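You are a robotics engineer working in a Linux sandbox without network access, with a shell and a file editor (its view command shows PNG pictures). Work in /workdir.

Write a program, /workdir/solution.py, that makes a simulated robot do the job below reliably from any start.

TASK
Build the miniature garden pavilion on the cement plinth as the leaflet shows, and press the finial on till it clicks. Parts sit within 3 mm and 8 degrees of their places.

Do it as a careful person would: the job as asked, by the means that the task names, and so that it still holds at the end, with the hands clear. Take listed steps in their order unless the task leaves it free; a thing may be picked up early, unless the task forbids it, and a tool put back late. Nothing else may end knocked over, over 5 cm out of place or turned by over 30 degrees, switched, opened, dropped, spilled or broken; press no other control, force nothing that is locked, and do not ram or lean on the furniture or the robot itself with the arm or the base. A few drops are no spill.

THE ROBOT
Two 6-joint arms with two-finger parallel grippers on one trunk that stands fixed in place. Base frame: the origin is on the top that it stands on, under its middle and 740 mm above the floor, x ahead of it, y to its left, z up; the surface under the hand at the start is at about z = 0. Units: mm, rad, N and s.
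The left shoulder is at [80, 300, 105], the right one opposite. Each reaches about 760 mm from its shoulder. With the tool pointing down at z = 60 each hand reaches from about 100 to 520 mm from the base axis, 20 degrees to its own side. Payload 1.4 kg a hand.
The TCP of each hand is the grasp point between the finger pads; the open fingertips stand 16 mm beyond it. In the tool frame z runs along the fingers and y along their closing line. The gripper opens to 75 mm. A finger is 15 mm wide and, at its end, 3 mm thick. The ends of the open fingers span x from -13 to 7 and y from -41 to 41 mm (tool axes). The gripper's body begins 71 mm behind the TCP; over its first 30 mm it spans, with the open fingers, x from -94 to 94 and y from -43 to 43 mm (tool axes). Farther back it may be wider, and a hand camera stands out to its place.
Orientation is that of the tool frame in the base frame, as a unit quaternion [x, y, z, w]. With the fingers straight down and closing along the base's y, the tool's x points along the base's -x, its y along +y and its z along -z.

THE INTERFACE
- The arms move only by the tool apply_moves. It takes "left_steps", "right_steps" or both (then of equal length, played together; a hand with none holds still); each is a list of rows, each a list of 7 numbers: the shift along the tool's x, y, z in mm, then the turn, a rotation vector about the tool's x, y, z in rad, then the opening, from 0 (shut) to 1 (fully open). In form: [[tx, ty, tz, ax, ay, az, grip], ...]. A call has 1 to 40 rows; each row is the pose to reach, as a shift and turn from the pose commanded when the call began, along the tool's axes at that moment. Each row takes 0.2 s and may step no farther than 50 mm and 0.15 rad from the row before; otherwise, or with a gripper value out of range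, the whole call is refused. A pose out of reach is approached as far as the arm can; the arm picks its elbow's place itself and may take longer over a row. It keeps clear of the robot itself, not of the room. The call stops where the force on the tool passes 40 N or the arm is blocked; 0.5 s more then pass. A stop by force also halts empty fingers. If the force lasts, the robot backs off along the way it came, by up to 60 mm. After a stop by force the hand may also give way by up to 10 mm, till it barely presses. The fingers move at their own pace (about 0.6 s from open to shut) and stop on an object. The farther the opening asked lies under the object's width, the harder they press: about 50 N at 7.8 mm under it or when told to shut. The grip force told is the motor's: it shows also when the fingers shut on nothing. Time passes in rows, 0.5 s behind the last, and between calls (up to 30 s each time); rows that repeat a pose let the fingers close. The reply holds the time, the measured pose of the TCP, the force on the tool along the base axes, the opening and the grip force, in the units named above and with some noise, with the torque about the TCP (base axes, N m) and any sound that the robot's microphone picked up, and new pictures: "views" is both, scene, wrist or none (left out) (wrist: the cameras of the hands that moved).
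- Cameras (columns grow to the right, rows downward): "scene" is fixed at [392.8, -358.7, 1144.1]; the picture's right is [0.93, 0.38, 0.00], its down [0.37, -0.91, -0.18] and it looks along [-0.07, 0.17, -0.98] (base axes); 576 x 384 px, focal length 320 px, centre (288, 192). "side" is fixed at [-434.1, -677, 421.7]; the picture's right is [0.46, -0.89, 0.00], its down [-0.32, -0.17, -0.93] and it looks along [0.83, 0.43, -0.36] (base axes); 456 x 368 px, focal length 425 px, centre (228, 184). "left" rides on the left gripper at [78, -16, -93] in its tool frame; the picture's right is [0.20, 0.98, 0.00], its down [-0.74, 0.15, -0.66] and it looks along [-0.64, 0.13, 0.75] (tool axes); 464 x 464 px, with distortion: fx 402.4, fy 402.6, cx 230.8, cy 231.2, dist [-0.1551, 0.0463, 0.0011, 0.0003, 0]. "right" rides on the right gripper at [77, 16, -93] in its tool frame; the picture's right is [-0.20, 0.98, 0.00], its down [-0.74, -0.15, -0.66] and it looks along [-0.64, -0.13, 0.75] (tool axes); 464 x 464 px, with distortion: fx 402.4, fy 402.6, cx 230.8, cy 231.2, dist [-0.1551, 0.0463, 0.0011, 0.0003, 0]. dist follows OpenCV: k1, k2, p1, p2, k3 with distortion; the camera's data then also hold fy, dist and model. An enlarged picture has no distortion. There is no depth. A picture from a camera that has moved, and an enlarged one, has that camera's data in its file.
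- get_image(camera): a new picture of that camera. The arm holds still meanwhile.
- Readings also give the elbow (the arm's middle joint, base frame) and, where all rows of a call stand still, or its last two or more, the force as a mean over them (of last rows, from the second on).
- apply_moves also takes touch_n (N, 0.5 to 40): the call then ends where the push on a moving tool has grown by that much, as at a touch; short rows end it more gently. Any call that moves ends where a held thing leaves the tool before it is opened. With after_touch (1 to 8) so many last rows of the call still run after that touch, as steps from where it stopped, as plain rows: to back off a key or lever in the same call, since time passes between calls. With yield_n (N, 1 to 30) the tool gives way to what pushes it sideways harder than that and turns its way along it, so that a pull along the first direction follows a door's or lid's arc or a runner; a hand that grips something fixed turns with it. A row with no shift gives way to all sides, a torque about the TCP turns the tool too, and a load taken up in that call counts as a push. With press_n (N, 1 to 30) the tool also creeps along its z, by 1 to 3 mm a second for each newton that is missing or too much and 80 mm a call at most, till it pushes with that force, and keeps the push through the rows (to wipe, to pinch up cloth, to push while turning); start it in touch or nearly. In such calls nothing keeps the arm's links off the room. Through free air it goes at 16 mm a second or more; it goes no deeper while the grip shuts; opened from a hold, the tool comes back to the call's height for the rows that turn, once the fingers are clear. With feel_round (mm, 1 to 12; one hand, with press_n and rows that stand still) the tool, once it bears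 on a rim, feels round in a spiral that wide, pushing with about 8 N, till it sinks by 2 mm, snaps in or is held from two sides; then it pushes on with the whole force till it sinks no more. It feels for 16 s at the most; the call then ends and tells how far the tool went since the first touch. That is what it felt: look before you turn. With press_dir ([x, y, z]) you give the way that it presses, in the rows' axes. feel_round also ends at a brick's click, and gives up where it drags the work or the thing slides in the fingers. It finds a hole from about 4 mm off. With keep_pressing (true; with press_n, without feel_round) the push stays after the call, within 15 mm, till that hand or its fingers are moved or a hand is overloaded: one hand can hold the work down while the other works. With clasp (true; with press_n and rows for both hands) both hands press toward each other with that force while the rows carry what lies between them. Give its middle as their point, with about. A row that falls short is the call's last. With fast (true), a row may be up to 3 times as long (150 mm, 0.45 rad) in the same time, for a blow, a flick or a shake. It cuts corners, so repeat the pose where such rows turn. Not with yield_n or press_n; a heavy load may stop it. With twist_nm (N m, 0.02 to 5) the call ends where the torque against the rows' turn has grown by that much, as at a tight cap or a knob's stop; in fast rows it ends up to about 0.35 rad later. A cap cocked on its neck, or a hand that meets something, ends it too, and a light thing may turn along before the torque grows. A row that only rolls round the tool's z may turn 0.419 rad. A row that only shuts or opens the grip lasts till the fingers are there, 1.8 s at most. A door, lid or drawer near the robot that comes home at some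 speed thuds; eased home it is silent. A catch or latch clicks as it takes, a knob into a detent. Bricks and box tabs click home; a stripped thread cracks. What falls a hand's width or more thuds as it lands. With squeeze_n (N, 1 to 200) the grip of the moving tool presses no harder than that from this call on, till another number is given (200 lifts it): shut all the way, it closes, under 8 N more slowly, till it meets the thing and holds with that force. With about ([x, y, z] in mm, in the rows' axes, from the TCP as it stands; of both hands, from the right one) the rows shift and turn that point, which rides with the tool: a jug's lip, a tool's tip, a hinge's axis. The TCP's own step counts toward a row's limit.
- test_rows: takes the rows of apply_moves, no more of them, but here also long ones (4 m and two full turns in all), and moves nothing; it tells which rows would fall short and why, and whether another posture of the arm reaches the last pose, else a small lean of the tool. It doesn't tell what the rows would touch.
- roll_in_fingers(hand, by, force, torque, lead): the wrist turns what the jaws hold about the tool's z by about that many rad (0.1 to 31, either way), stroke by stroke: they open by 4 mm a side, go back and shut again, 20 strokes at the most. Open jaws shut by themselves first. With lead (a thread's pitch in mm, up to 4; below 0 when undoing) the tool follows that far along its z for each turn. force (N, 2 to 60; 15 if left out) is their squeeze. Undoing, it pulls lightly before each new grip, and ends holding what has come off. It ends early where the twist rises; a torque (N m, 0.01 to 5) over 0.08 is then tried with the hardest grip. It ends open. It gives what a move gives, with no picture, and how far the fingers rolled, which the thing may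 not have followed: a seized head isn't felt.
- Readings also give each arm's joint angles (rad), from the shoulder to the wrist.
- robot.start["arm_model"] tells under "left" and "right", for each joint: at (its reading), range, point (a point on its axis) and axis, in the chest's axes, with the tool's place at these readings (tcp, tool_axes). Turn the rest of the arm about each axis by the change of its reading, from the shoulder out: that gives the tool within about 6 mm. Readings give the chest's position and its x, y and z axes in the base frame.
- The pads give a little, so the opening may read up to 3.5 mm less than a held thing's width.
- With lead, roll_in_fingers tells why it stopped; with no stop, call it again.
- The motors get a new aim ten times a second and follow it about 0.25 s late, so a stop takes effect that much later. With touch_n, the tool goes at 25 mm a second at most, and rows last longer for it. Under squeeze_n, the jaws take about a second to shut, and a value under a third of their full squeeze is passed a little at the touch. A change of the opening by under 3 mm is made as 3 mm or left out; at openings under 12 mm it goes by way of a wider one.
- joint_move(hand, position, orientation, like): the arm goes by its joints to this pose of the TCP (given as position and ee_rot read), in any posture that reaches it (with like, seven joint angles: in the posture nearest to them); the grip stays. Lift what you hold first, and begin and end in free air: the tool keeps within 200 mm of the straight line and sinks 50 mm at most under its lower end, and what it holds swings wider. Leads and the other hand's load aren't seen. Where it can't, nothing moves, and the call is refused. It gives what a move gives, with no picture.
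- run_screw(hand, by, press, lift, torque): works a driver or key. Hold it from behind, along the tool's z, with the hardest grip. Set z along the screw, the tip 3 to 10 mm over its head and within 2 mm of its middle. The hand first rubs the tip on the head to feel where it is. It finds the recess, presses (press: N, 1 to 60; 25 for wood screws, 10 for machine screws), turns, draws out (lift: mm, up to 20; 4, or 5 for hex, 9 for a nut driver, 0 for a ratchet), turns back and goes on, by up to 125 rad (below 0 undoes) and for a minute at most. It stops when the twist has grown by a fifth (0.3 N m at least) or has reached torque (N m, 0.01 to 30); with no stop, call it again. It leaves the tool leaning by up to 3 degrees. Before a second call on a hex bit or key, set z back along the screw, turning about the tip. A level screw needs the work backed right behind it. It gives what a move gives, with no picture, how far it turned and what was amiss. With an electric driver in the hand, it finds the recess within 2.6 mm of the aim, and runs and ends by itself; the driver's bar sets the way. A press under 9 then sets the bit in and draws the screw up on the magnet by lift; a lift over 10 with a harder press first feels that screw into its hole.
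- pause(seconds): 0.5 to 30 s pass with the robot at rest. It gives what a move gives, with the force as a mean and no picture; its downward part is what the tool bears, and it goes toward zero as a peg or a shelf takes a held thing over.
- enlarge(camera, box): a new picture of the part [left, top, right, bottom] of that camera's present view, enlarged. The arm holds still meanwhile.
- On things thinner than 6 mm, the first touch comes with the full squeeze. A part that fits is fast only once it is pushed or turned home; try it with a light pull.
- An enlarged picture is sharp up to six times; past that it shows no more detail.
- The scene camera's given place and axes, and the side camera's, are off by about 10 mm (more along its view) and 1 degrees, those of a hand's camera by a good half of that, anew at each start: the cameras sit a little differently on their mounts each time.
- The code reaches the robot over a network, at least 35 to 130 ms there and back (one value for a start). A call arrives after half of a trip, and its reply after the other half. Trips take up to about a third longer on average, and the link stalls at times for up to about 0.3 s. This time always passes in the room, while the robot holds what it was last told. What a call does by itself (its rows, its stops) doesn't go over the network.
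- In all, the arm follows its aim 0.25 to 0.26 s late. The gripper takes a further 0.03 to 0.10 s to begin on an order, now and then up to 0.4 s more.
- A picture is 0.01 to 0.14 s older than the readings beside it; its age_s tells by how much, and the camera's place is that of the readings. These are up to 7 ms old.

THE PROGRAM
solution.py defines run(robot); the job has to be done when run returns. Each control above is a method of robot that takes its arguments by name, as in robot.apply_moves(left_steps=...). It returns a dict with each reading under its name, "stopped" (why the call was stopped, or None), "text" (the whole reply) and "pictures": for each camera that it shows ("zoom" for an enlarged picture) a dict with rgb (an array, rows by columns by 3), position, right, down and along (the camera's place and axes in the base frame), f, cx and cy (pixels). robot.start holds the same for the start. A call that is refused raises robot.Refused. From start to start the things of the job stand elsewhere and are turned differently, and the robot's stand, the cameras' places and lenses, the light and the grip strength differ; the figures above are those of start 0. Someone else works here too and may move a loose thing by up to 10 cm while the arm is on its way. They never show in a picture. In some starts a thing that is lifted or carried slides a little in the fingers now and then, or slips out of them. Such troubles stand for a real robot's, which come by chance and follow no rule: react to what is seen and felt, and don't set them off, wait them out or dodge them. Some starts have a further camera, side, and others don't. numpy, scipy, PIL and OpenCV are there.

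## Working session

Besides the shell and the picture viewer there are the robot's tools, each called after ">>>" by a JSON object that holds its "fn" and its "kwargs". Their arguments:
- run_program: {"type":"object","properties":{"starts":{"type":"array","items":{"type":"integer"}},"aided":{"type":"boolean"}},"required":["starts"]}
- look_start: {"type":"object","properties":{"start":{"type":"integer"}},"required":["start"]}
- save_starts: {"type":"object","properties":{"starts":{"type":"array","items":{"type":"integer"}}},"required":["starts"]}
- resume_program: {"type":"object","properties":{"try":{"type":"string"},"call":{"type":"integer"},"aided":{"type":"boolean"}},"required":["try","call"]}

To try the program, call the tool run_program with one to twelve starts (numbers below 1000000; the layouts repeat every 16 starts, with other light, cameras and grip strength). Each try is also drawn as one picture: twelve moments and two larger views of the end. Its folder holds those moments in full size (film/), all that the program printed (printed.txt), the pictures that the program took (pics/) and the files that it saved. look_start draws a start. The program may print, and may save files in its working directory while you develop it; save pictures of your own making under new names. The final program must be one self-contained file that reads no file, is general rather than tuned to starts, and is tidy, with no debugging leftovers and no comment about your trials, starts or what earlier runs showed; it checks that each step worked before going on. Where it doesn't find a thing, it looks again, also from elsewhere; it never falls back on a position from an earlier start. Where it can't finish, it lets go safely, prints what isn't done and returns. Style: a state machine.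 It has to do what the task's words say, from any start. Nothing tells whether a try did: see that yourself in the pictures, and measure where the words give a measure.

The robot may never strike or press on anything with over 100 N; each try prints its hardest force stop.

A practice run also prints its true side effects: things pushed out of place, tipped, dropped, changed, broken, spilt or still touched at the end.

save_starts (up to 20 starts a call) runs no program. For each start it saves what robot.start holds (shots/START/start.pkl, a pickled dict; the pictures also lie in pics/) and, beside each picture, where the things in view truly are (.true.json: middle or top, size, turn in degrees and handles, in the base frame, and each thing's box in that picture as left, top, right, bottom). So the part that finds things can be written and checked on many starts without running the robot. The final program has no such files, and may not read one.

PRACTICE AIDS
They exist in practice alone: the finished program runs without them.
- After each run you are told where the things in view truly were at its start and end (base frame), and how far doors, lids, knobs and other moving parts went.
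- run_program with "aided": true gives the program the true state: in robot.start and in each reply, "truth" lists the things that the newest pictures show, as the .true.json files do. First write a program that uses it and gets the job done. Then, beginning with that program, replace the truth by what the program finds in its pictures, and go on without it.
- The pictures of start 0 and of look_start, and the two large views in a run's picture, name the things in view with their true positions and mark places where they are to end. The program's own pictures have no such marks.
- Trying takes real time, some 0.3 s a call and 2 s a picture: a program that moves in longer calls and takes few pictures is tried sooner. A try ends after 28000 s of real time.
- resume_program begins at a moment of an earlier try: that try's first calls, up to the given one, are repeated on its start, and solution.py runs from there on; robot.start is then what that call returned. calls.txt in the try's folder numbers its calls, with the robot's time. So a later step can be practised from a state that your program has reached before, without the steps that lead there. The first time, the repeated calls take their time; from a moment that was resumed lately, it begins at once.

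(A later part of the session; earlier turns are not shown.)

>>> {"fn": "resume_program", "kwargs": {"try": "055_start170", "call": 705}}

```text
start 170: the program ran to its end; ended at 1249 s after 250 calls; force stops 0; side effects: none; picture: runs/060_start170/film.png
truly, at the start (base frame, mm): cement plinth middle [495.0, 204.0, 15.0], turned 179.0 degrees; step block middle [286.0, 204.0, 10.0], turned -126.0 degrees; miniature table middle [368.0, 269.0, 19.0], turned 80.0 degrees; drum stool middle [210.0, 125.0, 13.0], turned -75.0 degrees; drum stool middle [198.0, -138.0, 13.0], turned -96.0 degrees; grooved post middle [165.0, 543.0, 56.0], turned -97.0 degrees; grooved post middle [158.0, 483.0, 56.0], turned -97.0 degrees; grooved post middle [151.0, 424.0, 56.0], turned -97.0 degrees; grooved post middle [144.0, 364.0, 56.0], turned -97.0 degrees; low railing middle [211.0, 502.0, 22.0], turned -97.0 degrees; low railing middle [198.0, 393.0, 22.0], turned -97.0 degrees; lattice screen middle [246.0, 443.0, 41.0], turned -97.0 degrees; beam frame middle [369.0, 429.0, 6.0], turned -17.0 degrees; large roof middle [466.0, -31.0, 32.0], turned 32.0 degrees; small roof middle [122.0, 142.0, 25.0], turned -148.0 degrees; finial middle [310.0, 75.0, 7.0], turned -40.0 degrees
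truly, at the end (base frame, mm): cement plinth middle [469.0, 207.0, 15.0], turned -174.0 degrees; step block middle [461.0, 278.0, 17.0], turned -174.0 degrees; miniature table middle [471.0, 187.0, 37.0], turned 167.0 degrees; drum stool middle [497.0, 208.0, 31.0], turned -118.0 degrees; drum stool middle [440.0, 203.0, 31.0], turned -5.0 degrees; grooved post middle [526.0, 147.0, 68.0], turned -174.0 degrees; grooved post middle [515.0, 247.0, 68.0], turned -174.0 degrees; grooved post middle [426.0, 137.0, 68.0], turned -84.0 degrees; grooved post middle [415.0, 236.0, 68.0], turned -84.0 degrees; low railing middle [211.0, 503.0, 22.0], turned -97.0 degrees; low railing middle [198.0, 394.0, 22.0], turned -97.0 degrees; lattice screen middle [246.0, 443.0, 41.0], turned -97.0 degrees; beam frame middle [369.0, 429.0, 6.0], turned -17.0 degrees; large roof middle [466.0, -31.0, 32.0], turned 32.0 degrees; small roof middle [122.0, 142.0, 25.0], turned -148.0 degrees; finial middle [310.0, 75.0, 7.0], turned -40.0 degrees
pick: the grooved post is not where it was
pick: the grooved post is not where it was
The grooved post is in its place.
The grooved post is in its place.
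Not put in place: lattice screen, low railing, low railing, beam frame, large roof, small roof, finial
```

```bash
cd /workdir && grep -v '^ *[0-9]*     v[0-9]' runs/060_start170/dev.txt | grep -E 'search|>>|errand|\[' | head -50; cat src/10_geometry.py src/20_shape.py
```

```text
   0 [recover] t=724 call=705 rss 104
   2 [trace] t=729 call=708 rss 167
  58    search grooved post True views [175, 176, 177, 178, 179] (124.1 415.2 47.9) yaw -1 lean 138 astray
  96    search grooved post True views [180, 181, 182, 183] (134.8 397.2 49.5) yaw 174 lean 46 astray
  96 [choose] t=863 call=740 rss 330
 101   errand grooved post left tilt -10 hold (0.0 0.0 76.0) cost 12.7 drop 0 place (50.0 50.0 18.0)
 101 [pick] t=863 call=763 rss 330
 103 >> pick: the grooved post is not where it was
 103 [recover] t=880 call=766 rss 330
 105 [trace] t=884 call=768 rss 330
 130    search grooved post True views [185, 186, 187, 188] (131.3 360.1 60.8) yaw 154 lean 178 astray
 154    search grooved post True views [185, 186, 187, 188] (133.3 398.6 50.5) yaw -2 lean 132 astray
 185    search grooved post True views [189, 190, 191, 192] (134.6 396.9 49.7) yaw 174 lean 46 astray
 185 [choose] t=975 call=791 rss 330
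 192   errand grooved post left tilt -40 hold (0.0 0.0 76.0) cost 16.0 drop 0 place (50.0 50.0 18.0)
 192 [pick] t=975 call=810 rss 330
 194 >> pick: the grooved post is not where it was
 194 [recover] t=994 call=813 rss 330
 195 [trace] t=998 call=815 rss 330
 215    search grooved post True views [194, 195, 196, 197] (130.6 357.8 56.6) yaw -97 lean 12 astray
 229    search grooved post True views [194, 195, 196, 197] (134.1 391.9 54.0) yaw -98 lean 134 astray
 265    search grooved post True views [198, 199, 200, 201] (134.5 397.3 49.9) yaw 84 lean 46 astray
 265 [choose] t=1107 call=841 rss 330
 272   errand grooved post left tilt -60 hold (0.0 0.0 76.0) cost 16.7 drop 0 place (50.0 50.0 18.0)
 272 [pick] t=1107 call=867 rss 330
 281 [bring] t=1140 call=878 rss 330
 303 [check] t=1171 call=899 rss 330
 305 >> The grooved post is in its place.
 305 [choose] t=1171 call=901 rss 330
 307   errand grooved post left tilt -40 hold (0.0 0.0 42.0) cost 11.9 drop 0 place (50.0 -50.0 18.0)
 307 [pick] t=1171 call=911 rss 330
 317 [bring] t=1197 call=923 rss 330
 342 [check] t=1233 call=950 rss 330
 343 >> The grooved post is in its place.
 343 [put_away] t=1233 call=952 rss 330
 347 [report] t=1249 call=955 rss 330
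 347 >> Not put in place: lattice screen, low railing, low railing, beam frame, large roof, small roof, finial
import re
from functools import cached_property, lru_cache
from itertools import islice, product
from operator import itemgetter

import cv2
import numpy as np
from scipy.spatial import ConvexHull, distance_matrix
from scipy.spatial.transform import Rotation

# ----------------------------------------------------------------------------
# Poses: 4x4 matrices, mm and rad. A small change of pose is (shift, turn).
# ----------------------------------------------------------------------------

X, Y, Z = np.eye(3)
DEG = np.pi / 180


def turn(vector):
    return cv2.Rodrigues(np.asarray(vector, float))[0]


def turn_vector(R):
    return Rotation.from_matrix(R).as_rotvec()


def spin(axis, angles):
    """Rotations about one unit axis, for any array of angles."""
    K, a = np.cross(np.eye(3), axis), np.asarray(angles, float)[..., None, None]
    return np.eye(3) + np.sin(a) * K + (1 - np.cos(a)) * (K @ K)


def nearest_rotation(M):
    u, _, vt = np.linalg.svd(M)
    return u @ vt


def pose(R=np.eye(3), p=(0, 0, 0)):
    T = np.zeros(np.broadcast_shapes(np.shape(R)[:-2], np.shape(p)[:-1]) + (4, 4))
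    T[..., :3, :3], T[..., :3, 3], T[..., 3, 3] = R, p, 1
    return T


def flat_pose(x, y, z=0.0, yaw=0.0):
    return pose(spin(Z, yaw), (x, y, z))


def inverse(T):
    return pose(T[:3, :3].T, -T[:3, :3].T @ T[:3, 3])


def carry(T, points):
    moved = np.asarray(points, float) @ np.swapaxes(T[..., :3, :3], -1, -2)
    return moved + (T[:3, 3] if T.ndim == 2 else T[..., None, :3, 3])


def nudge(T, change):
    return T @ pose(turn(change[3:]), change[:3])


def gap(A, B):
    """The change, along A's axes, that takes A to B."""
    D = inverse(A) @ B
    return np.r_[D[:3, 3], turn_vector(D[:3, :3])]


def shifted(T, by):
    return pose(T[..., :3, :3], T[..., :3, 3] + by)


def yaw_of(T):
    return np.arctan2(T[1, 0] - T[0, 1], T[0, 0] + T[1, 1])


def lean_of(T):
    return np.arccos(np.clip(T[2, 2], -1, 1))


def length(v):
    return float(np.linalg.norm(v))


def unit(v):
    return np.asarray(v, float) / max(length(v), 1e-9)


def wrapped(angle):
    return (angle + np.pi) % (2 * np.pi) - np.pi


def adjoint(T):
    A = np.zeros((6, 6))
    A[:3, :3] = A[3:, 3:] = T[:3, :3]
    A[:3, 3:] = np.cross(T[:3, 3], T[:3, :3].T).T
    return A


def spread(shift, degrees):
    """A pose's covariance from standard deviations; each argument is one number or three."""
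    return np.diag(np.r_[np.ones(3) * shift, np.ones(3) * degrees * DEG] ** 2)


def in_axes(R, covariance):
    """A covariance given along outer axes, for a frame that is turned by R against them."""
    A = adjoint(pose(R.T))
    return A @ covariance @ A.T



# ----------------------------------------------------------------------------
# Shapes: convex solids that fill space, and the edges that a camera sees.
# ----------------------------------------------------------------------------

def rectangle(width, depth, x=0.0, y=0.0):
    return np.array([[-1, -1], [1, -1], [1, 1], [-1, 1]]) * [width / 2, depth / 2] + [x, y]


def square(width, x=0.0, y=0.0):
    return rectangle(width, width, x, y)


def circle(radius, x=0.0, y=0.0, n=32):
    a = np.arange(n) * 2 * np.pi / n
    return np.c_[x + radius * np.cos(a), y + radius * np.sin(a)]


def at_height(outline, z):
    return np.c_[outline, np.full(len(outline), float(z))]


class Shape:
    def __init__(self):
        self.solids, self.lines, self.flanks = [], [], []

    def solid(self, *corners):
        self.solids.append(np.vstack(corners).astype(float))
        return self

    def stroke(self, points):
        self.lines += list(zip(points, points[1:]))
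        return self

    def rim(self, outline, z):
        return self.stroke(at_height(np.vstack([outline, outline[:1]]), z))

    def loft(self, low, z0, high, z1, foot=True, top=True, sides=True):
        A, B = at_height(low, z0), at_height(high, z1)
        for outline, z in [(low, z0)] * foot + [(high, z1)] * top:
            self.rim(outline, z)
        self.lines += list(zip(A, B)) * sides
        return self.solid(A, B)

    def block(self, outline, z0, z1, **edges):
        return self.loft(outline, z0, outline, z1, **edges)

    def filler(self, outline, z0, z1):
        return self.block(outline, z0, z1, foot=False, top=False, sides=False)

    def lathe(self, profile, rims):
        """A body turned about z, from (radius, height) pairs; rims: the pairs that show as circles."""
        for (r0, z0), (r1, z1) in zip(profile, profile[1:]):
            if z1 > z0:
                self.solid(at_height(circle(r0, n=16), z0), at_height(circle(r1, n=16), z1))
                self.flanks.append((r0, z0, r1, z1))
        for k in rims:
            self.rim(circle(profile[k][0]), profile[k][1])
        return self

    @cached_property
    def corners(self):
        return np.vstack(self.solids)

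    @cached_property
    def middle(self):
        return (self.corners.min(0) + self.corners.max(0)) / 2

    @cached_property
    def radius(self):
        return np.linalg.norm(self.corners - self.middle, axis=1).max()

    @cached_property
    def faces(self):
        """Each solid's face planes."""
        planes = [ConvexHull(corners).equations for corners in self.solids]
        return [p[np.unique(p.round(3), axis=0, return_index=True)[1]] for p in planes]

    @cached_property
    def _packed(self):
        return np.vstack(self.faces), np.cumsum([0] + [len(f) for f in self.faces[:-1]])

    @cached_property
    def skin(self):
        """Points spread evenly over the surface."""
        random = np.random.default_rng(0)
        tiles = np.vstack([corners[ConvexHull(corners).simplices] for corners in self.solids])
        area = np.linalg.norm(np.cross(tiles[:, 1] - tiles[:, 0], tiles[:, 2] - tiles[:, 0]), axis=1)
        chosen = tiles[random.choice(len(tiles), 300, p=area / area.sum())]
        return np.einsum("nk,nkj->nj", random.dirichlet(np.ones(3), len(chosen)), chosen)

    @cached_property
    def outline(self):
        """Points on the surface, so close along the edges that no other thing fits between them."""
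        edges = [np.linspace(a, b, int(length(b - a) / 12) + 1, endpoint=False) for a, b in self.lines]
        return np.vstack([*edges, self.corners[::3], self.skin[::8]])

    def resting(self, R):
        """The pose in which it is turned by R and touches the level ground, with its middle over the origin."""
        return pose(R, -np.r_[(R @ self.middle)[:2], (self.corners @ R[2]).min()])

    def edges(self, eye):
        """The fixed edges, and the outlines of round flanks as seen from eye."""
        lines = list(self.lines)
        away, bearing = max(np.hypot(*eye[:2]), 1e-6), np.arctan2(eye[1], eye[0])
        for r0, z0, r1, z1 in self.flanks:
            cosine = (r0 + (r1 - r0) / (z1 - z0) * (eye[2] - z0)) / away
            for side in (-1, 1) if abs(cosine) < 1 else ():
                a = bearing + side * np.arccos(cosine)
                lines.append(([r0 * np.cos(a), r0 * np.sin(a), z0], [r1 * np.cos(a), r1 * np.sin(a), z1]))
        return np.array(lines, float).reshape(-1, 2, 3)

    def hides(self, points, eye, grow=-0.12):
        planes, first = self._packed
        out = points @ planes[:, :3].T + planes[:, 3] - grow
        rate = (eye - points) @ planes[:, :3].T + 1e-12
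        cross = -out / rate
        enter = np.maximum.reduceat(np.where(rate < 0, cross, 0), first, axis=1)
        leave = np.minimum.reduceat(np.where(rate > 0, cross, 1), first, axis=1)
        return (np.maximum(enter, 0) < np.minimum(leave, 1)).any(1)


class Balls:
    """Something that only ever hides other things."""

    def __init__(self, centres, radius):
        self.centres, self.radius = centres, radius

    def hides(self, points, eye, grow=0.0):
        rays, to = points - eye, self.centres - eye
        share = np.clip(rays @ to.T / (rays ** 2).sum(1)[:, None], 0, 1)
        return (np.linalg.norm(rays[:, None] * share[..., None] - to, axis=2) < self.radius + grow).any(1)
```

```bash
cd /workdir && cat src/25_parts.py; sed -n 1,58p src/30_belief.py; cat src/75_pull.py
```

```text
# ----------------------------------------------------------------------------
# The kit, and the leaflet's steps. Each thing's origin is under its middle;
# the plinth's is under the middle of the posts, with the step toward -y.
# ----------------------------------------------------------------------------

CORNERS = square(100)
TIER = 30.0


def plinth_shape():
    shape = Shape().block(rectangle(164, 194, 0, -15), 0, 14.5).block(square(136), 14.5, TIER)
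    for x, y in CORNERS:
        shape.rim(square(17, x, y), TIER)
    for radius, x, y in (8.6, -29, -14), (8.6, 29, -14), (10.6, 0, 4):
        shape.rim(circle(radius, x, y), TIER)
    return shape.rim(rectangle(47.6, 33.2, 0, -87.2), 14.5)


def step_shape():
    shape = Shape().filler(rectangle(46, 32), 0, 12).filler(rectangle(46, 18, 0, 7), 12, 20)
    profile = np.array([(-16, 1), (-16, 12), (-2, 12), (-2, 20), (16, 20), (16, 1), (-16, 1)])
    ends = [np.c_[np.full(len(profile), x), profile] for x in (-23, 23)]
    shape.lines += list(zip(*ends))[:-1]
    return shape.stroke(ends[0]).stroke(ends[1])


def post_shape():
    shape = Shape().block(square(16), 1, 12, top=False, sides=False).filler(square(14), 0, 1).filler(square(8), 12, 88)
    for x, y in square(2):
        shape.filler(square(5.5, 5.25 * x, 5.25 * y), 12, 91)
        shape.stroke(np.array([(8 * x, 8 * y, 1), (8 * x, 8 * y, 91)]))
        shape.stroke(np.array([(8 * x, 0, 12), (8 * x, 2.5 * y, 12), (8 * x, 2.5 * y, 91), (8 * x, 8 * y, 91),
                               (2.5 * x, 8 * y, 91), (2.5 * x, 8 * y, 12), (0, 8 * y, 12)]))
    return shape.lathe([(3.3, 88), (3.3, 98), (1.7, 100)], [2])


def frame_shape():
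    shape = Shape()
    for width in 118, 84:
        shape.rim(square(width), 0).rim(square(width), 12)
        shape.lines += list(zip(at_height(square(width), 0), at_height(square(width), 12)))
    for side in -50.5, 50.5:
        shape.filler(rectangle(118, 17, 0, side), 0, 12).filler(rectangle(17, 118, side, 0), 0, 12)
    for x, y in CORNERS:
        shape.rim(circle(4, x, y, 16), 12)
    return shape


def large_roof_shape():
    shape = Shape().block(square(82.8), 2, 8, top=False).filler(square(79), 0, 2).block(square(156), 8, 12)
    shape.loft(square(156), 12, square(90), 22, False, False, False).loft(square(90), 22, square(30), 41, False, False, False)
    return shape.block(square(30), 41, 62.6, foot=False).filler(square(27.2), 62.6, 64)


def small_roof_shape():
    shape = Shape().block(square(86), 0, 4).loft(square(86), 4, square(17.6), 25.5, False, False, False)
    return shape.lathe([(8, 25.5), (8, 40), (2.37, 40), (2.37, 47.5), (1.1, 49)], [0, 1])


def finial_shape():
    return Shape().lathe([(7.5, 0), (7.5, 10), (5, 12), (6.5, 16), (0.7, 27)], [0, 1, 3])


def leaflet_shape():
    low, high = rectangle(420, 193), rectangle(420, 2, 0, 57)
    face = np.vstack([at_height(low[:2], 0), at_height(high[1::-1], 265), at_height(low[:1], 0)])
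    return Shape().solid(at_height(low, 0), at_height(high, 265)).stroke(face)


class Colour:
    def __init__(self, hues, saturations, lights=(0, 256)):
        self.hues, self.saturations, self.lights = hues, saturations, lights

    def is_like(self, other):
        return all(a[0] < b[1] and b[0] < a[1] for a, b in ((self.hues, other.hues), (self.saturations, other.saturations)))

    def mask(self, view):
        hue, saturation, light = view.colours
        return (((hue - self.hues[0]) % 360 <= self.hues[1] - self.hues[0]) & (light > self.lights[0]) & (light < self.lights[1])
                & (saturation >= self.saturations[0]) & (saturation <= self.saturations[1]))


TOP = Colour((197, 245), (0.12, 0.6), (0, 240))
GREY = Colour((0, 360), (0, 0.15), (65, 256))
GREEN = Colour((140, 197), (0.25, 9))
RED = Colour((-20, 40), (0.22, 9))
ORANGE = Colour((15, 46), (0.38, 9))
BROWN = Colour((0, 55), (0.11, 0.55))
PINE = Colour((45, 80), (0.18, 9))
GOLD = Colour((62, 100), (0.3, 9))


class Kind:
    """turns: how often it looks the same in a turn about z (ROUND: always).
    holds: where it can be pinched, as the first arguments of Grasp.
    lying: the turns, in degrees, that take it from upright to the other ways in which it lies still."""

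    def __init__(self, name, shape, colour, turns, holds=(), lying=()):
        self.name, self.shape, self.colour, self.turns, self.holds = name, shape, colour, turns, holds
        self.rests = [shape.resting(turn(vector * DEG)) for vector in (0 * Z, *lying)]

    def equals(self, T):
        return T @ flat_pose(0, 0, 0, np.arange(self.turns) * 2 * np.pi / self.turns)

    def yaws(self, rest, last):
        """The turns on the top that are worth trying in a search, around the last one; the leaflet faces the robot."""
        middle, half = (-90 * DEG, 45) if self is LEAFLET else (last, 180 / self.turns if lean_of(rest) < 0.1 else 180)
        return middle + np.arange(-half, half + 1, 15 if self.shape.radius < 60 else 7.5) * DEG


def nearest_equal(kind, T, near):
    """Of the poses in which a thing at T looks the same, the one that is turned least against near."""
    angle = yaw_of(inverse(T) @ near)
    step = 2 * np.pi / kind.turns
    return T @ flat_pose(0, 0, 0, angle if kind.turns == ROUND else round(angle / step) * step)


ROUND = 24
PLINTH = Kind("plinth", plinth_shape(), GREY, 1)
RACK = Kind("parts holder", Shape().block(rectangle(230, 130), 0, 18), PINE, 2)
LEAFLET = Kind("leaflet", leaflet_shape(), GREY, 1)
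STEP = Kind("step block", step_shape(), GREY, 1,
            [(0, 7, z, way, 46, cost) for z, cost in ((12, 0), (15.5, 1)) for way in (90, -90)]
            + [(0, 1, 14, way, 46, 2) for way in (90, -90)]
            + [(0, y, z, way, width, cost) for y, z, width, cost in ((7, 17.5, 18, 2), (0, 8, 32, 1)) for way in (0, 180)],
            [-90 * X, 90 * X, 90 * Y, -90 * Y, 150 * X, 180 * X])
STOOL = Kind("drum stool", Shape().lathe([(7.1, 0), (7.85, 0.7), (7.85, 23.6), (7.1, 25)], [1, 2, 3]), GREEN, ROUND,
             [(0, 0, 16, 0, 15.8, 0), (0, 0, 19.5, 0, 15.8, 0.7), (0, 0, 9, 90, 25, 4, 1)], [90 * Y])
TABLE = Kind("miniature table", Shape().lathe([(10, 0), (10, 28), (15.6, 28), (15.6, 37)], [0, 2, 3]), GREY, ROUND,
             [(0, 0, 30, 0, 31.2, 0), (0, 0, 33, 0, 31.2, 0.7), (0, 0, 8, 0, 20, 3), (0, 0, 14, 90, 38, 4, 1)], [79 * Y, 180 * Y])
POST = Kind("grooved post", post_shape(), RED, 4,
            [(0, 0, z, 0, 16, cost) for z, cost in ((42, 0.3), (58, 0), (76, 0.6))], [90 * Y])
SCREEN = Kind("lattice screen", Shape().block(rectangle(90.4, 4), 0, 70), PINE, 2,
              [(x, 0, z, 0, 4, abs(x) / 60 + cost) for x in (-26, 0, 26) for z, cost in ((24, 0.3), (42, 0), (58, 0.2))], [90 * X])
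RAILING = Kind("low railing", Shape().block(rectangle(90.4, 4), 0, 32), PINE, 2,
               [(x, 0, z, 0, 4, abs(x) / 60 + cost) for x in (-26, 0, 26) for z, cost in ((21, 0), (25, 0.3))], [90 * X])
FRAME = Kind("beam frame", frame_shape(), BROWN, 4,
             [(0, y, z, 0, 17, cost) for y in (-50.5, 50.5) for z, cost in ((6, 0), (8, 0.4), (9.5, 1.5))])
LARGE_ROOF = Kind("large roof", large_roof_shape(), ORANGE, 4, [(0, 0, 50, 0, 30, 0), (0, 0, 54, 0, 30, 0.5)])
SMALL_ROOF = Kind("small roof", small_roof_shape(), ORANGE, 4,
                  [(0, 0, z, way, 16, cost) for z, cost in ((32, 0), (35, 0.6)) for way in range(0, 90, 15)])
FINIAL = Kind("finial", finial_shape(), GOLD, ROUND, [(0, 0, 10, 0, 15, 0), (0, 0, 7.5, 90, 27, 2, 1), (0, 0, 7.5, -90, 27, 2, 1)], [97 * Y])


class Place:
    """A part's place; depth: how far it sinks from where it first meets its seat; on: the parts that make the seat."""

    def __init__(self, kind, x, y, z, depth, on=None, degrees=0):
        self.kind, self.T, self.depth, self.on = kind, flat_pose(x, y, z, degrees * DEG), depth, on


LEAFLET_STEPS = [
    [Place(STEP, 0, -87.2, 7, 7.5)],
    [Place(STOOL, -29, -14, 18, 12), Place(STOOL, 29, -14, 18, 12), Place(TABLE, 0, 4, 18, 12)],
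    [Place(POST, x, y, 18, 12) for x, y in CORNERS],
    [Place(SCREEN, 0, 50, TIER, 80, POST)],
    [Place(RAILING, x, 0, TIER, 80, POST, 90) for x in (-50, 50)],
    [Place(FRAME, 0, 0, 110, 8, POST)],
    [Place(LARGE_ROOF, 0, 0, 114, 8, FRAME)],
    [Place(SMALL_ROOF, 0, 0, 171.5, 6.5, LARGE_ROOF)],
    [Place(FINIAL, 0, 0, 211.5, 9, SMALL_ROOF)],
]
RACK_SLOTS = ([Place(POST, x, -45, 6, 12) for x in (-90, -30, 30, 90)]
              + [Place(RAILING, x, 5, 6, 12) for x in (-55, 55)] + [Place(SCREEN, 0, 47, 6, 12)])


# ----------------------------------------------------------------------------
# What is known of all poses: one Kalman filter over a tree of frames.
# ----------------------------------------------------------------------------

class Frame:
    def __init__(self, belief, parent, local, covariance):
        self.belief, self.block = belief, slice(len(belief.cov), len(belief.cov) + len(covariance))
        belief.frames.append(self)
        belief.cov = np.pad(belief.cov, (0, len(covariance)))
        self.reset(parent, local, covariance)

    def reset(self, parent, local, covariance):
        self.parent, self.local = parent, local
        self.belief.cov[self.block] = self.belief.cov[:, self.block] = 0
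        self.loosen(covariance)

    def loosen(self, covariance):
        self.belief.cov[self.block, self.block] += covariance

    def fade(self, keep, covariance):
        """Lets an offset that wanders with this covariance drift back toward nothing."""
        self.local = nudge(np.eye(4), keep * gap(np.eye(4), self.local))
        self.belief.cov[self.block] *= keep
        self.belief.cov[:, self.block] *= keep
        self.loosen((1 - keep ** 2) * covariance)

    def change(self, by):
        self.local = nudge(self.local, by)

    def own_rates(self):
        return np.eye(6)

    @property
    def T(self):
        return self.local if self.parent is None else self.parent.T @ self.local

    def rates(self, seen_from=None):
        """How the pose changes with the filter's state."""
        J = np.zeros((6, len(self.belief.cov)))
        J[:, self.block] = self.own_rates()
        if self.parent is not None:
            J += adjoint(inverse(self.local)) @ self.parent.rates()
        if seen_from is not None:
            J -= adjoint(inverse(self.T) @ seen_from.T) @ seen_from.rates()
        return J

    def covariance(self, seen_from=None):
        J = self.rates(seen_from)
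        return J @ self.belief.cov @ J.T + 1e-10 * np.eye(6)

    def hang_on(self, parent):
        """From now on the frame moves with another parent."""
        A = np.eye(len(self.belief.cov))
        A[self.block] = self.rates(parent)
        self.belief.cov = A @ self.belief.cov @ A.T
        self.parent, self.local = parent, self.T if parent is None else inverse(parent.T) @ self.T


# ----------------------------------------------------------------------------
# A panel that stands square across the arm's reach, and far, can't be put in.
# Then the plinth is drawn a little nearer and turned, by its empty sockets.
# ----------------------------------------------------------------------------

PLINTH_MIDDLE = flat_pose(0, -15)
MOST_SHIFT, MOST_TURN = 42.0, 26 * DEG
SLIDING_RADIUS, PULL_PLAY = 95.0, 5.0


def panel_costs(world, middles):
    """What the hardest panel would cost with the plinth's middle at each of these poses, once the posts stand in it."""
    plinth, here, costs = world.plinth, world.plinth.local, []
    used = [part for part in world.parts if part.known and part.kind is POST]
    posts, panels = LEAFLET_STEPS[2], LEAFLET_STEPS[3] + LEAFLET_STEPS[4]
    for part in used:
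        part.known = False
    picks = {(arm, kind): np.min([pick_costs(world, arm, part)[0] for part in world.parts if part.kind is kind], 0)
             for arm in world.arms for kind in (SCREEN, RAILING)}
    for middle in middles:
        plinth.local = middle @ inverse(PLINTH_MIDDLE)
        costs.append(max(min(np.min(picks[arm, place.kind] + put_costs(world, arm, place, posts)[0]) for arm in world.arms) for place in panels))
    plinth.local = here
    for part in used:
        part.known = True
    return np.array(costs)


def plinth_fits(room, middles):
    """Whether the plinth is clear of other things with its middle at each of these poses."""
    corners = rectangle(164, 194)
    outline = at_height(np.linspace(corners, np.roll(corners, 1, 0), 20).reshape(-1, 2), 6)
    return room.freedom(carry(middles, outline), 1) > 0


def better_stand(world):
    """The pose for the plinth's middle, close to the present one, at which the panels are easiest to put in."""
    here, room = world.plinth.T @ PLINTH_MIDDLE, world.room(world.arms[0], without=[world.plinth])
    inward = unit(min((arm.chain.base - here[:3, 3] for arm in world.arms), key=length) * [1, 1, 0])
    moves = np.array([(shift, degrees) for shift in (0, 17, 34) for degrees in (-23, -16, 0, 16, 23)])
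    middles = shifted(here @ flat_pose(0, 0, 0, moves[:, 1] * DEG), inward * moves[:, :1])
    costs = np.where(plinth_fits(room, middles), panel_costs(world, middles) + np.abs(moves) @ [1 / 25, 1 / 25], np.inf)
    return middles[costs.argmin()] if np.isfinite(costs.min()) else here


def dragged(middles, socket, way, steps=6):
    """The poses that the plinth's middle passes through as a socket, given from that middle, is drawn along a way."""
    passed = []
    for _ in range(steps):
        arm = (middles[..., :3, :3] @ socket[..., None])[..., 0] * [1, 1, 0]
        angle = np.cross(arm, way / steps)[..., 2] / (SLIDING_RADIUS ** 2 + (arm ** 2).sum(-1))
        middles = pose(spin(Z, angle) @ middles[..., :3, :3], middles[..., :3, 3] + way / steps - angle[..., None] * np.cross(Z, arm))
        passed.append(middles)
    return np.stack(passed, -3)


class Pull:
    """One pull on the plinth with shut fingers. pick: the tool's pose in the plinth's frame, just over the socket."""
    grasp = None

    def __init__(self, arm, part, pick, socket, way):
        self.arm, self.part, self.pick, self.socket, self.way = arm, part, pick, socket, way


def plan_pull(world, origin, goal):
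    """The first of the two pulls that bring the plinth's middle nearest to goal without straying far from origin."""
    plinth, pulls = world.plinth, []
    for corner in at_height(CORNERS, TIER + 4):
        R = tool_axes(np.arange(4)[:, None] * np.pi / 2, np.arange(0, 31, 10) * DEG).reshape(-1, 3, 3)
        picks = pose(R, corner - R @ (16 * Z))
        costs = np.array([approach_costs(arm, world.room(arm), plinth.T @ picks, 4, 0) for arm in world.arms]) - 8 * R[:, 2, 2]
        side, k = np.unravel_index(costs.argmin(), costs.shape)
        arm, ways = world.arms[side], np.vstack([at_height(circle(r, n=16), 0) for r in (12, 24, 36, 50)])
        ends = arm.solve(shifted((plinth.T @ picks[k])[None].repeat(len(ways), 0), ways - 11 * Z))
        free = np.isfinite(costs.min() + arm.chain.strain(ends))
        free[free] = np.isfinite(world.room(arm, without=[plinth]).cost(arm, ends[free], 0))
        pulls += [Pull(arm, plinth, picks[k], corner - PLINTH_MIDDLE[:3, 3], way) for way in ways[free]]
    if not pulls:
        return None

    def apart(A, B):
        return np.linalg.norm(A[..., :2, 3] - B[:2, 3], axis=-1), np.arccos(np.clip(A[..., :3, 0] @ B[:3, 0], -1, 1))

    def miss(middles):
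        shift, angle = apart(middles, goal)
        return np.hypot(shift, 200 * angle)

    sockets, ways = np.array([pull.socket for pull in pulls]), np.array([pull.way for pull in pulls])
    first = dragged((plinth.T @ PLINTH_MIDDLE)[None].repeat(len(pulls), 0), sockets, ways)
    second = dragged(first[:, -1:].repeat(len(pulls), 1), sockets, ways, 3)[:, :, -1]
    shift, angle = apart(first[:, -1], origin)
    allowed = plinth_fits(world.room(world.arms[0], without=[plinth]), first).all(1) & (shift < MOST_SHIFT) & (angle < MOST_TURN)
    scores = np.where(allowed, np.minimum(miss(first[:, -1]), miss(second).min(1) + 4) + 0.3 * miss(first[:, -1]), np.inf)
    return pulls[scores.argmin()] if scores.min() < 1.3 * miss(plinth.T @ PLINTH_MIDDLE) - 10 else None
```

```bash
cd /workdir && cat src/40_chain.py src/45_arm.py
```

```text
# ----------------------------------------------------------------------------
# The arm's build: its joints, and the room that it and its gripper take up.
# ----------------------------------------------------------------------------

JOINTS = [0, 1, 3, 4, 5, 6]
SHOULDER, ELBOW = 1, 2
FULL_GAP, PICK_PLAY, PUT_PLAY, CLEAR = 75.0, 22, 11, 26
PAD, PALM = np.array([(0.0, 0.0, 12.0), (0.0, 0.0, -70.0)])


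def tool_axes(heading, tilt):
    """Fingers down with the camera behind, then tilted forward, then turned to this heading."""
    return spin(Z, heading) @ spin(-Y, tilt) @ np.diag([-1.0, 1.0, -1.0])


class Chain:
    """One upright joint, three that swing in one plane and a wrist whose two axes meet."""

    def __init__(self, start, side):
        model = start["arm_model"][side]
        self.limits = np.array(model["range"])[JOINTS]
        self.limits[0] = np.clip(self.limits[0], -115 * DEG, 115 * DEG)
        self.points = np.array(model["point"])[JOINTS] + start["chest position"]
        self.axes = np.array([unit(a) for a in np.array(model["axis"])[JOINTS]])
        zero = self.links(-np.array(model["at"])[JOINTS])
        tool = zero[5] @ pose(np.array(model["tool_axes"]).T, np.array(model["tcp"]) + start["chest position"])
        self.axes = np.array([T[:3, :3] @ a for T, a in zip(zero, self.axes)]).round()
        self.points = np.array([carry(T, p) for T, p in zip(zero, self.points)])
        self.points[:, 1] = self.points[0, 1]
        self.points[3:, 0], self.points[4:, 2] = self.points[3:6:2, 0].mean(), self.points[4:, 2].mean()
        self.tool = pose(tool[:3, :3].round(), tool[:3, 3])
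        self.base, self.wrist = self.points[0], carry(inverse(self.tool), self.points[5])
        forearm = self.points[3] - self.points[2]
        self.crook = np.arctan2(forearm[0], forearm[2])

    def links(self, q):
        """How each link has moved from where it is with all joints at zero."""
        moved = [np.eye(4)]
        for k, (axis, point) in enumerate(zip(self.axes, self.points)):
            R = spin(axis, q[..., k])
            moved.append(moved[-1] @ pose(R, point - R @ point))
        return np.stack(moved[1:], -3)

    def forward(self, q):
        return self.links(q)[..., 5, :, :] @ self.tool

    def jacobian(self, q, point=None):
        """The shift and turn of the TCP, or of another point, for each joint and along the base's axes."""
        links = self.links(q)
        axes = np.einsum("kij,kj->ki", links[:, :3, :3], self.axes)
        points = np.einsum("kij,kj->ki", links[:, :3, :3], self.points) + links[:, :3, 3]
        point = (links[5] @ self.tool)[:3, 3] if point is None else point
        return np.vstack([np.cross(axes, point - points).T, axes.T])

    def weight(self, q):
        """About what torque the arm's own weight puts on each joint, in N m."""
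        links, P = self.links(q), self.points
        masses = [(1, (P[1] + P[2]) / 2, 1.3), (2, (P[2] + P[3]) / 2, 1.1), (3, P[4], 0.45), (4, P[5], 0.4), (5, carry(self.tool, -90 * Z), 0.7)]
        return sum(-0.00981 * kg * self.jacobian(q, carry(links[k], point))[2] * (np.arange(6) <= k) for k, point, kg in masses)

    def solve(self, T):
        """The joint angles for each pose, limits aside; NaN where it is too far."""
        wrist = T[..., :3, :3] @ self.wrist + T[..., :3, 3] - self.base
        bearing, side = np.arctan2(wrist[..., 1], wrist[..., 0]), self.axes[4, 0]
        M = spin(Z, -bearing) @ T[..., :3, :3] @ self.tool[:3, :3].T
        pitch = np.arctan2(side * M[..., 0, 1], side * M[..., 2, 1])
        upper, fore, last = np.linalg.norm(np.diff(self.points[1:5], axis=0), axis=1)
        shoulder = self.points[1] - self.base
        out = np.hypot(wrist[..., 0], wrist[..., 1]) - shoulder[0] - last * np.sin(pitch)
        up = wrist[..., 2] - shoulder[2] - last * np.cos(pitch)
        cosine = (out ** 2 + up ** 2 - upper ** 2 - fore ** 2) / (2 * upper * fore)
        bend = np.arccos(np.where(np.abs(cosine) < 1, cosine, np.nan))
        lean = np.arctan2(out, up) - np.arctan2(fore * np.sin(bend), upper + fore * np.cos(bend))
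        return np.stack([bearing * self.axes[0, 2], lean, bend - self.crook, wrapped(pitch - lean - bend + self.crook),
                         np.arccos(np.clip(M[..., 1, 1], -1, 1)),
                         np.arctan2(side * M[..., 1, 0], -side * M[..., 1, 2])], -1)

    def outreach(self, q):
        """How far the wrist stands out from the upright joint's axis; near that axis the arm would swing wildly."""
        lengths = np.linalg.norm(np.diff(self.points[1:5], axis=0), axis=1)
        leans = np.cumsum(q[..., 1:4], -1) + [0, self.crook, 0]
        return self.points[1, 0] - self.base[0] + np.sin(leans) @ lengths

    def strain(self, q):
        """What a posture costs: little in the middle of the joints' ranges, infinity at their ends."""
        room = np.minimum(q - self.limits[:, 0], self.limits[:, 1] - q) / DEG
        room[..., ELBOW] = np.minimum(room[..., ELBOW], (q[..., ELBOW] + self.crook) / DEG / 2 - 4)
        room[..., 4] = room[..., 4] / 3 - 2
        room = np.nan_to_num(room, nan=-1)
        return np.where(room.min(-1) > 3, (12 / np.maximum(room, 3) ** 1.3).sum(-1), np.inf)

    def bones(self, q):
        """Points along the links, from the shoulder to the gripper's motor; the links are 45 mm thick around them."""
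        links, P = self.links(q), self.points
        motor = carry(self.tool, self.wrist + Z * 50)
        spans = [(1, P[1], P[2], 7), (2, P[2] - 50 * X, P[3], 8), (3, P[3], P[4] - 30 * X, 3), (5, P[5], motor, 2)]
        return np.concatenate([carry(links[..., k, :, :], np.linspace(a, b, n)) for k, a, b, n in spans], -2)


FINGER_FRONT = np.array([(6.3, 0.0, 16), (6.5, 0.8, -11), (6.4, 2.9, -46), (6.4, 3.6, -58)])
FINGER_OUTSIDE = np.array([(6.3, 2.9, 16), (6.5, 7.5, -11), (6.4, 21.9, -46), (6.4, 27, -58)])
FINGER_BACK = np.array([(-4.2, 0, 16), (-17.2, 0.1, 2.5), (-52.6, 2.5, -36), (-94, 3.6, -52)])


@lru_cache(maxsize=None)
def gripper_shape(opening):
    """The fingers, with the edges that the hand's own camera sees, and the body behind them."""
    shape = Shape().filler(rectangle(106, max(90, opening + 56), -41, 0), -101, -56)
    for side in -1, 1:
        front, outside, back = [(line + Y * opening / 2) * [1, side, 1] for line in (FINGER_FRONT, FINGER_OUTSIDE, FINGER_BACK)]
        shape.stroke(np.vstack([outside[2::-1], front[:3]])).stroke(np.vstack([front[:1], back[:3]]))
        for k in range(3):
            shape.solid(front[k:k + 2], outside[k:k + 2], back[k:k + 2], back[k:k + 2] + 3 * side * Y)
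    return shape


@lru_cache(maxsize=None)
def gripper_cloud(opening, camera_side):
    """Points on the gripper and its camera, and for each the least of Room.MARGINS that it has to keep."""
    def along(line, step):
        return np.vstack([np.linspace(a, b, int(length(b - a) / step) + 2) for a, b in zip(line, line[1:])])

    def box(low, high, counts):
        grid = np.stack(np.meshgrid(*map(np.linspace, low, high, counts)), -1).reshape(-1, 3)
        return grid[((grid == low) | (grid == high)).any(1)]

    thick = FINGER_BACK + [[0, 3, 0], [0, 5, 0], [0, 14, 0], [0, 22, 0]]
    lines = [FINGER_FRONT, FINGER_OUTSIDE, FINGER_BACK, thick, (FINGER_FRONT + FINGER_BACK) / 2, (FINGER_OUTSIDE + thick) / 2]
    finger = np.vstack([along(line, 7) for line in lines]) + Y * opening / 2
    body = box((-94, -45, -101), (12, 45, -62), (6, 5, 2))
    camera = np.vstack([carry(pose(spin(Y, -41 * DEG), (88, 0, -106)), box((-17, -17, -17), (17, 17, 17), (3, 3, 3))),
                        along(np.array([(0, 0, -115), (70, 0, -115)]), 18)])
    points = np.vstack([finger, finger * [1, -1, 1], body, camera + Y * 16 * camera_side])
    return points, (np.arange(len(points)) >= 2 * len(finger)).astype(int)


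# ----------------------------------------------------------------------------
# Driving an arm whose joints are soft, stick, and stand off their readings.
# ----------------------------------------------------------------------------

class Trouble(Exception):
    """A step did not go as it should."""


class Joints(Frame):
    """The tool's pose as the joints give it. What is learnt is how far each joint stands from its reading:
    by a fixed angle, by its give under load, and by its backlash."""
    USUAL = np.array([[0, 0, 0, 0, 0, 0], [0, 0.04, 0.04, 0.4, 0.4, 0.4], [-0.12, -0.06, -0.06, -0.06, -0.06, -0.06]]) * DEG
    DOUBT = np.array([[1, 1.5, 1.5, 2, 2, 2], [0, 0.05, 0.05, 0.25, 0.25, 0.25], [0.12, 0.08, 0.08, 0.1, 0.1, 0.1]]) * DEG

    def __init__(self, belief, parent, chain):
        super().__init__(belief, parent, np.eye(4), np.diag(self.DOUBT.ravel() ** 2))
        self.chain, self.terms = chain, self.USUAL
        self.read(*np.zeros((3, 6)))

    def read(self, q, drive, push):
        """drive: which way each motor pulls, from -1 to 1; push: its torque beyond weight and friction, in N m."""
        self.q, self.push, self.causes = q, push, np.array([np.ones(6), self.chain.weight(q) - push, drive])
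        self.change(np.zeros(self.terms.size))

    def change(self, by):
        self.terms = self.terms + by.reshape(self.terms.shape)
        self.offsets = (self.terms * self.causes).sum(0)
        self.local = self.chain.forward(self.q + self.offsets)

    def own_rates(self):
        J = adjoint(pose(self.local[:3, :3].T)) @ self.chain.jacobian(self.q + self.offsets)
        return np.hstack([J * cause for cause in self.causes])


class Arm:
    HOME = np.array([0, -56, 140, -52, 90, 0]) * DEG
    FRICTION = np.array([0.35, 0.85, 1.2, 0.8, 0.7, 0.5]) * DEG
    STIFFNESS = np.array([100, 85, 85, 15, 15, 15]) * 1000.0
    FOLD = np.array([0, 0, 1, 1, 0, 0]) * DEG
    SLACK = spread(0.5, 0.12)

    def __init__(self, robot, belief, side, sounds):
        self.robot, self.side, self.camera_side = robot, side, 1 if side == "right" else -1
        self.chain = Chain(robot.start, side)
        about_base = adjoint(pose(p=self.chain.base))
        self.stand = Frame(belief, None, np.eye(4), about_base @ spread((1, 1, 2), (0.9, 0.9, 0.3)) @ about_base.T)
        self.joints = Joints(belief, self.stand, self.chain)
        self.hand = Frame(belief, self.joints, np.eye(4), spread(2, 0.5))
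        self.tool = Frame(belief, self.hand, np.eye(4), self.SLACK)
        self.aim, self.opening, self.held = np.array(robot.start[side + "_joint angles"])[JOINTS], FULL_GAP, None
        self.skew, self.sounds, self.adrift = np.zeros(3), sounds, False
        self.note(robot.start)
        self.forget_lag()
        self.told_mount = inverse(self.chain.forward(self.q)) @ told_pose(robot.start["pictures"][side])
        self.camera = Camera(belief, self.tool, self.told_mount, spread((2.5, 3.5, 7), 0.3), robot.start["pictures"][side])

    @property
    def q(self):
        return self.joints.q

    def read(self, T):
        """Takes a new reading of the tool's pose; what was known of its slack fades as the joints move.
        Toward full stretch the pose tells little about the joints, and their own readings stand in."""
        q = self.chain.solve(T)
        q = q if (np.abs(q - self.angles) < 5 * DEG).all() else self.angles
        lag = self.aim - q
        push = np.sign(lag) * np.maximum(np.abs(lag) - 1.4 * self.FRICTION, 0) * self.STIFFNESS / 1000
        moved = np.abs(q - self.q).max() / DEG + 10 * np.abs(push - self.joints.push).max()
        self.tool.fade(np.exp(-moved / 50 - 0.15 * min(moved, 1)), self.SLACK)
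        self.joints.read(q, np.clip(lag / self.FRICTION, -1, 1), push)

    def listen(self, reply):
        self.sounds += re.findall("snap|click|pop", str(reply.get("heard")))

    def note(self, reply):
        self.reply, self.gap = reply, reply[self.side + "_finger_gap"]
        self.angles = np.array(reply[self.side + "_joint angles"])[JOINTS]
        self.listen(reply)
        by_joints = self.chain.forward(self.angles)[:3, :3]
        told = Rotation.from_quat(reply[self.side + "_ee_rot"]).as_matrix()
        self.read(pose(nearest_rotation(by_joints + told), reply[self.side + "_position"] + self.skew))

    def solve(self, T):
        """The joint readings at which the tool truly has the pose T."""
        return self.chain.solve(inverse(self.stand.T) @ T @ inverse(self.hand.local @ self.tool.local)) - self.joints.offsets

    def tool_at(self, q):
        return self.stand.T @ self.chain.forward(q + self.joints.offsets) @ (self.hand.local @ self.tool.local)

    def bones(self, q):
        return carry(self.stand.T, self.chain.bones(q + self.joints.offsets))

    def balls(self, q):
        """Points that fill the arm and its hand, to within 45 mm."""
        hand = np.array([(x, y, z) for x, z in ((0, -10), (-60, -65), (0, -75)) for y in (-40, 40)] + [(75, 0, -100)])
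        return np.concatenate([self.bones(q), carry(self.tool_at(q), hand)], -2)

    def load(self):
        """Points on what the hand holds, in its tool's frame."""
        return self.held and carry(self.held.local, self.held.shape.outline)

    def covers(self):
        """(shape, pose) of the hand and the arm, as they hide things from the other hand's camera."""
        return [(gripper_shape(round(self.gap)), self.tool.T), (Balls(np.vstack([self.bones(self.q), self.camera.T[:3, 3]]), 40), np.eye(4))]

    def picture(self, point=None, radius=np.inf):
        """A view from the hand's camera, of a ball or of all that it sees; enlarging takes the distortion out.
        The camera's place tells the tool's pose best, and skew keeps the other readings in line with it."""
        seen = Z if point is None else carry(inverse(self.camera.T), point)
        reply = self.robot.enlarge(camera=self.side, box=box_around(self.robot.start["pictures"][self.side], seen, radius))
        self.listen(reply)
        picture = reply["pictures"]["zoom"]
        T = told_pose(picture) @ inverse(self.told_mount)
        self.skew = self.skew + 0.7 * np.clip((T - self.chain.forward(self.q))[:3, 3], -3, 3)
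        self.read(T)
        return View(picture, self.camera)

    def within_reach(self, postures):
        if not np.isfinite(postures).all():
            raise Trouble(f"the {self.side} arm can't reach that far")
        return postures

    def rows(self, aims):
        """Joint aims as the robot takes them: as steps from the present aim."""
        origin = self.chain.forward(self.aim)
        return {self.side + "_steps": [[*gap(origin, T).tolist(), self.opening / FULL_GAP] for T in self.chain.forward(aims)]}

    def leeway(self, q):
        """Asks the robot by how many degrees, up to 5, elbow and wrist could fold beyond a posture."""
        aims = np.vstack([np.linspace(self.aim, q, 11)[1:], q + np.arange(1, 6)[:, None] * self.FOLD])
        short = re.search(r"short: row ([\d, ]+)", self.robot.test_rows(**self.rows(aims))["text"])
        barred = [int(row) - 10 for row in re.findall(r"\d+", short[1])] if short else []
        return min([max(degrees - 1, 0) for degrees in barred if degrees >= 0], default=5)

    def play(self, aims):
        """Sends joint aims, one a row; returns why the robot stopped or fell short, or None.
        A stop sets the robot's aim to where the arm is; after falling short it pushes on as before."""
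        aims = self.within_reach(np.vstack([self.aim, aims]))
        tools, rows = self.chain.forward(aims), []
        for k in range(1, len(aims)):
            step = gap(tools[k - 1], tools[k])
            rows += list(np.linspace(aims[k - 1], aims[k], int(max(length(step[:3]) / 45, length(step[3:]) / 0.135)) + 2)[1:])
        for first in range(0, len(rows), 40):
            batch = np.array(rows[first:first + 40])
            reply = self.robot.apply_moves(**self.rows(batch))
            short = next((reply[key] for key in reply if key.startswith(self.side + " hand out of reach")), None)
            stopped, self.adrift = reply["stopped"] or short, self.adrift or bool(short)
            lag = 0 if reply["stopped"] else np.abs(self.aim - self.q) if short else np.inf
            angles = np.array(reply[self.side + "_joint angles"])[JOINTS]
            self.aim = np.clip(batch[-1], angles - lag, angles + lag)
            self.note(reply)
            if stopped:
                return stopped

    def play_through(self, aims):
        stopped = self.play(aims)
        if stopped:
            raise Trouble(f"the {self.side} arm was stopped: {stopped}")

    def lead(self, path, pace):
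        """Aims for a joint path at pace mm a row, each ahead of its joint by as much as that is known to lag;
        and which way each joint moves last, or 0 if that is hardly at all."""
        path = self.within_reach(np.vstack([self.q, path]))
        steps = np.maximum(np.linalg.norm(np.diff(self.chain.forward(path)[:, :3, 3], axis=0), axis=1),
                           np.abs(np.diff(path, axis=0)).max(1) * 400)
        marks = np.r_[0, np.cumsum(steps + 1e-6)]
        at = np.linspace(0, marks[-1], int(marks[-1] / pace) + 2)
        path = np.stack([np.interp(at, marks, joint) for joint in path.T], 1)
        aims, ways, run = [], np.zeros(6), np.zeros(6)
        for before, q in zip(path, path[1:]):
            now = np.where(np.abs(q - before) > 0.04 * DEG, np.sign(q - before), ways)
            ways, run = now, np.where(now == ways, run, 0) + np.abs(q - before)
            aims.append(q + (self.lag[1] * (1 + ways) + self.lag[-1] * (1 - ways)) / 2)
        return aims, ways * (run > 0.6 * DEG)

    def move(self, path, pace=40.0, rest=2):
        """Follows a joint path; if it rests for some rows at the end, it learns how far the joints lag."""
        aims, ways = self.lead(path, pace)
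        self.play_through(aims + aims[-1:] * rest)
        for way, lag in self.lag.items() if rest else ():
            lag += 0.4 * (ways == way) * np.clip(self.aim - self.q - lag, -0.8 * DEG, 0.8 * DEG)

    def run_up(self, goal):
        """Comes to a posture with all joints from the same side each time, so that their lag repeats and is learnt."""
        J = self.chain.jacobian(goal)[:3]
        backs = np.array([(a, -1.3, b, c, d, 1) for a in (-0.7, 0.7) for b in (-1, 1) for c in (-1, 1) for d in (-1, 1)]) * DEG
        shifts = backs @ J.T
        back = backs[(np.linalg.norm(shifts[:, :2], axis=1) + 3 * np.maximum(7 - shifts[:, 2], 0)).argmin()]
        aims, aim = self.lead([goal + back], 6)[0], goal + np.where(back < 0, self.lag[1], self.lag[-1])
        self.play_through(aims + aims[-1:] * 3 + [aim + back * part for part in (0.75, 0.5, 0.25, 0, 0, 0, 0, 0)])
        for lag in self.lag.values():
            lag += 0.4 * np.clip(goal - self.q, -0.8 * DEG, 0.8 * DEG)

    def jump(self, q):
        """Goes to a posture by the robot's own means, which also sets its aim for certain."""
        T = self.chain.forward(q)
        self.note(self.robot.joint_move(hand=self.side, position=T[:3, 3].tolist(), like=np.insert(q, 2, 0).tolist(),
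                                        orientation=Rotation.from_matrix(T[:3, :3]).as_quat().tolist()))
        self.aim, self.adrift = q, False

    def anchor(self):
        """In free air: sets the robot's aim anew if it may have come apart from the one that is kept here."""
        if self.adrift or (np.abs(self.aim - self.angles) > self.FRICTION + 2.2 * DEG).any():
            self.jump(self.angles)
            self.forget_lag()

    def forget_lag(self):
        self.lag = {1: self.FRICTION.copy(), -1: -self.FRICTION}

    def lean(self, point, force):
        """How far the aim has to lie beyond the joints for the tool to put this force on a point."""
        return force @ self.chain.jacobian(self.q + self.joints.offsets, point)[:3] / self.STIFFNESS

    def strive(self, goal):
        """One step toward a posture against a load: the aim moves on by most of what is missing."""
        return self.play(self.aim + 0.8 * (goal - self.q) * np.array([[1 / 3], [2 / 3], [1], [1]]))

    def relax(self):
        """Eases the aim back to where the arm is, so that it neither pushes nor moves when the fingers open."""
        for _ in range(8):
            beyond = (np.abs(self.aim - self.q) - self.FRICTION).max() / DEG
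            if beyond < 1.5 or self.play(np.linspace(self.aim, (self.aim + self.q) / 2, int(beyond) + 2)[1:]):
                break
        self.play(np.linspace(self.aim, self.q + (self.lag[1] + self.lag[-1]) / 2, 3)[1:])

    def grip(self, opening):
        self.opening = opening
        self.play([self.aim] * 3)
```

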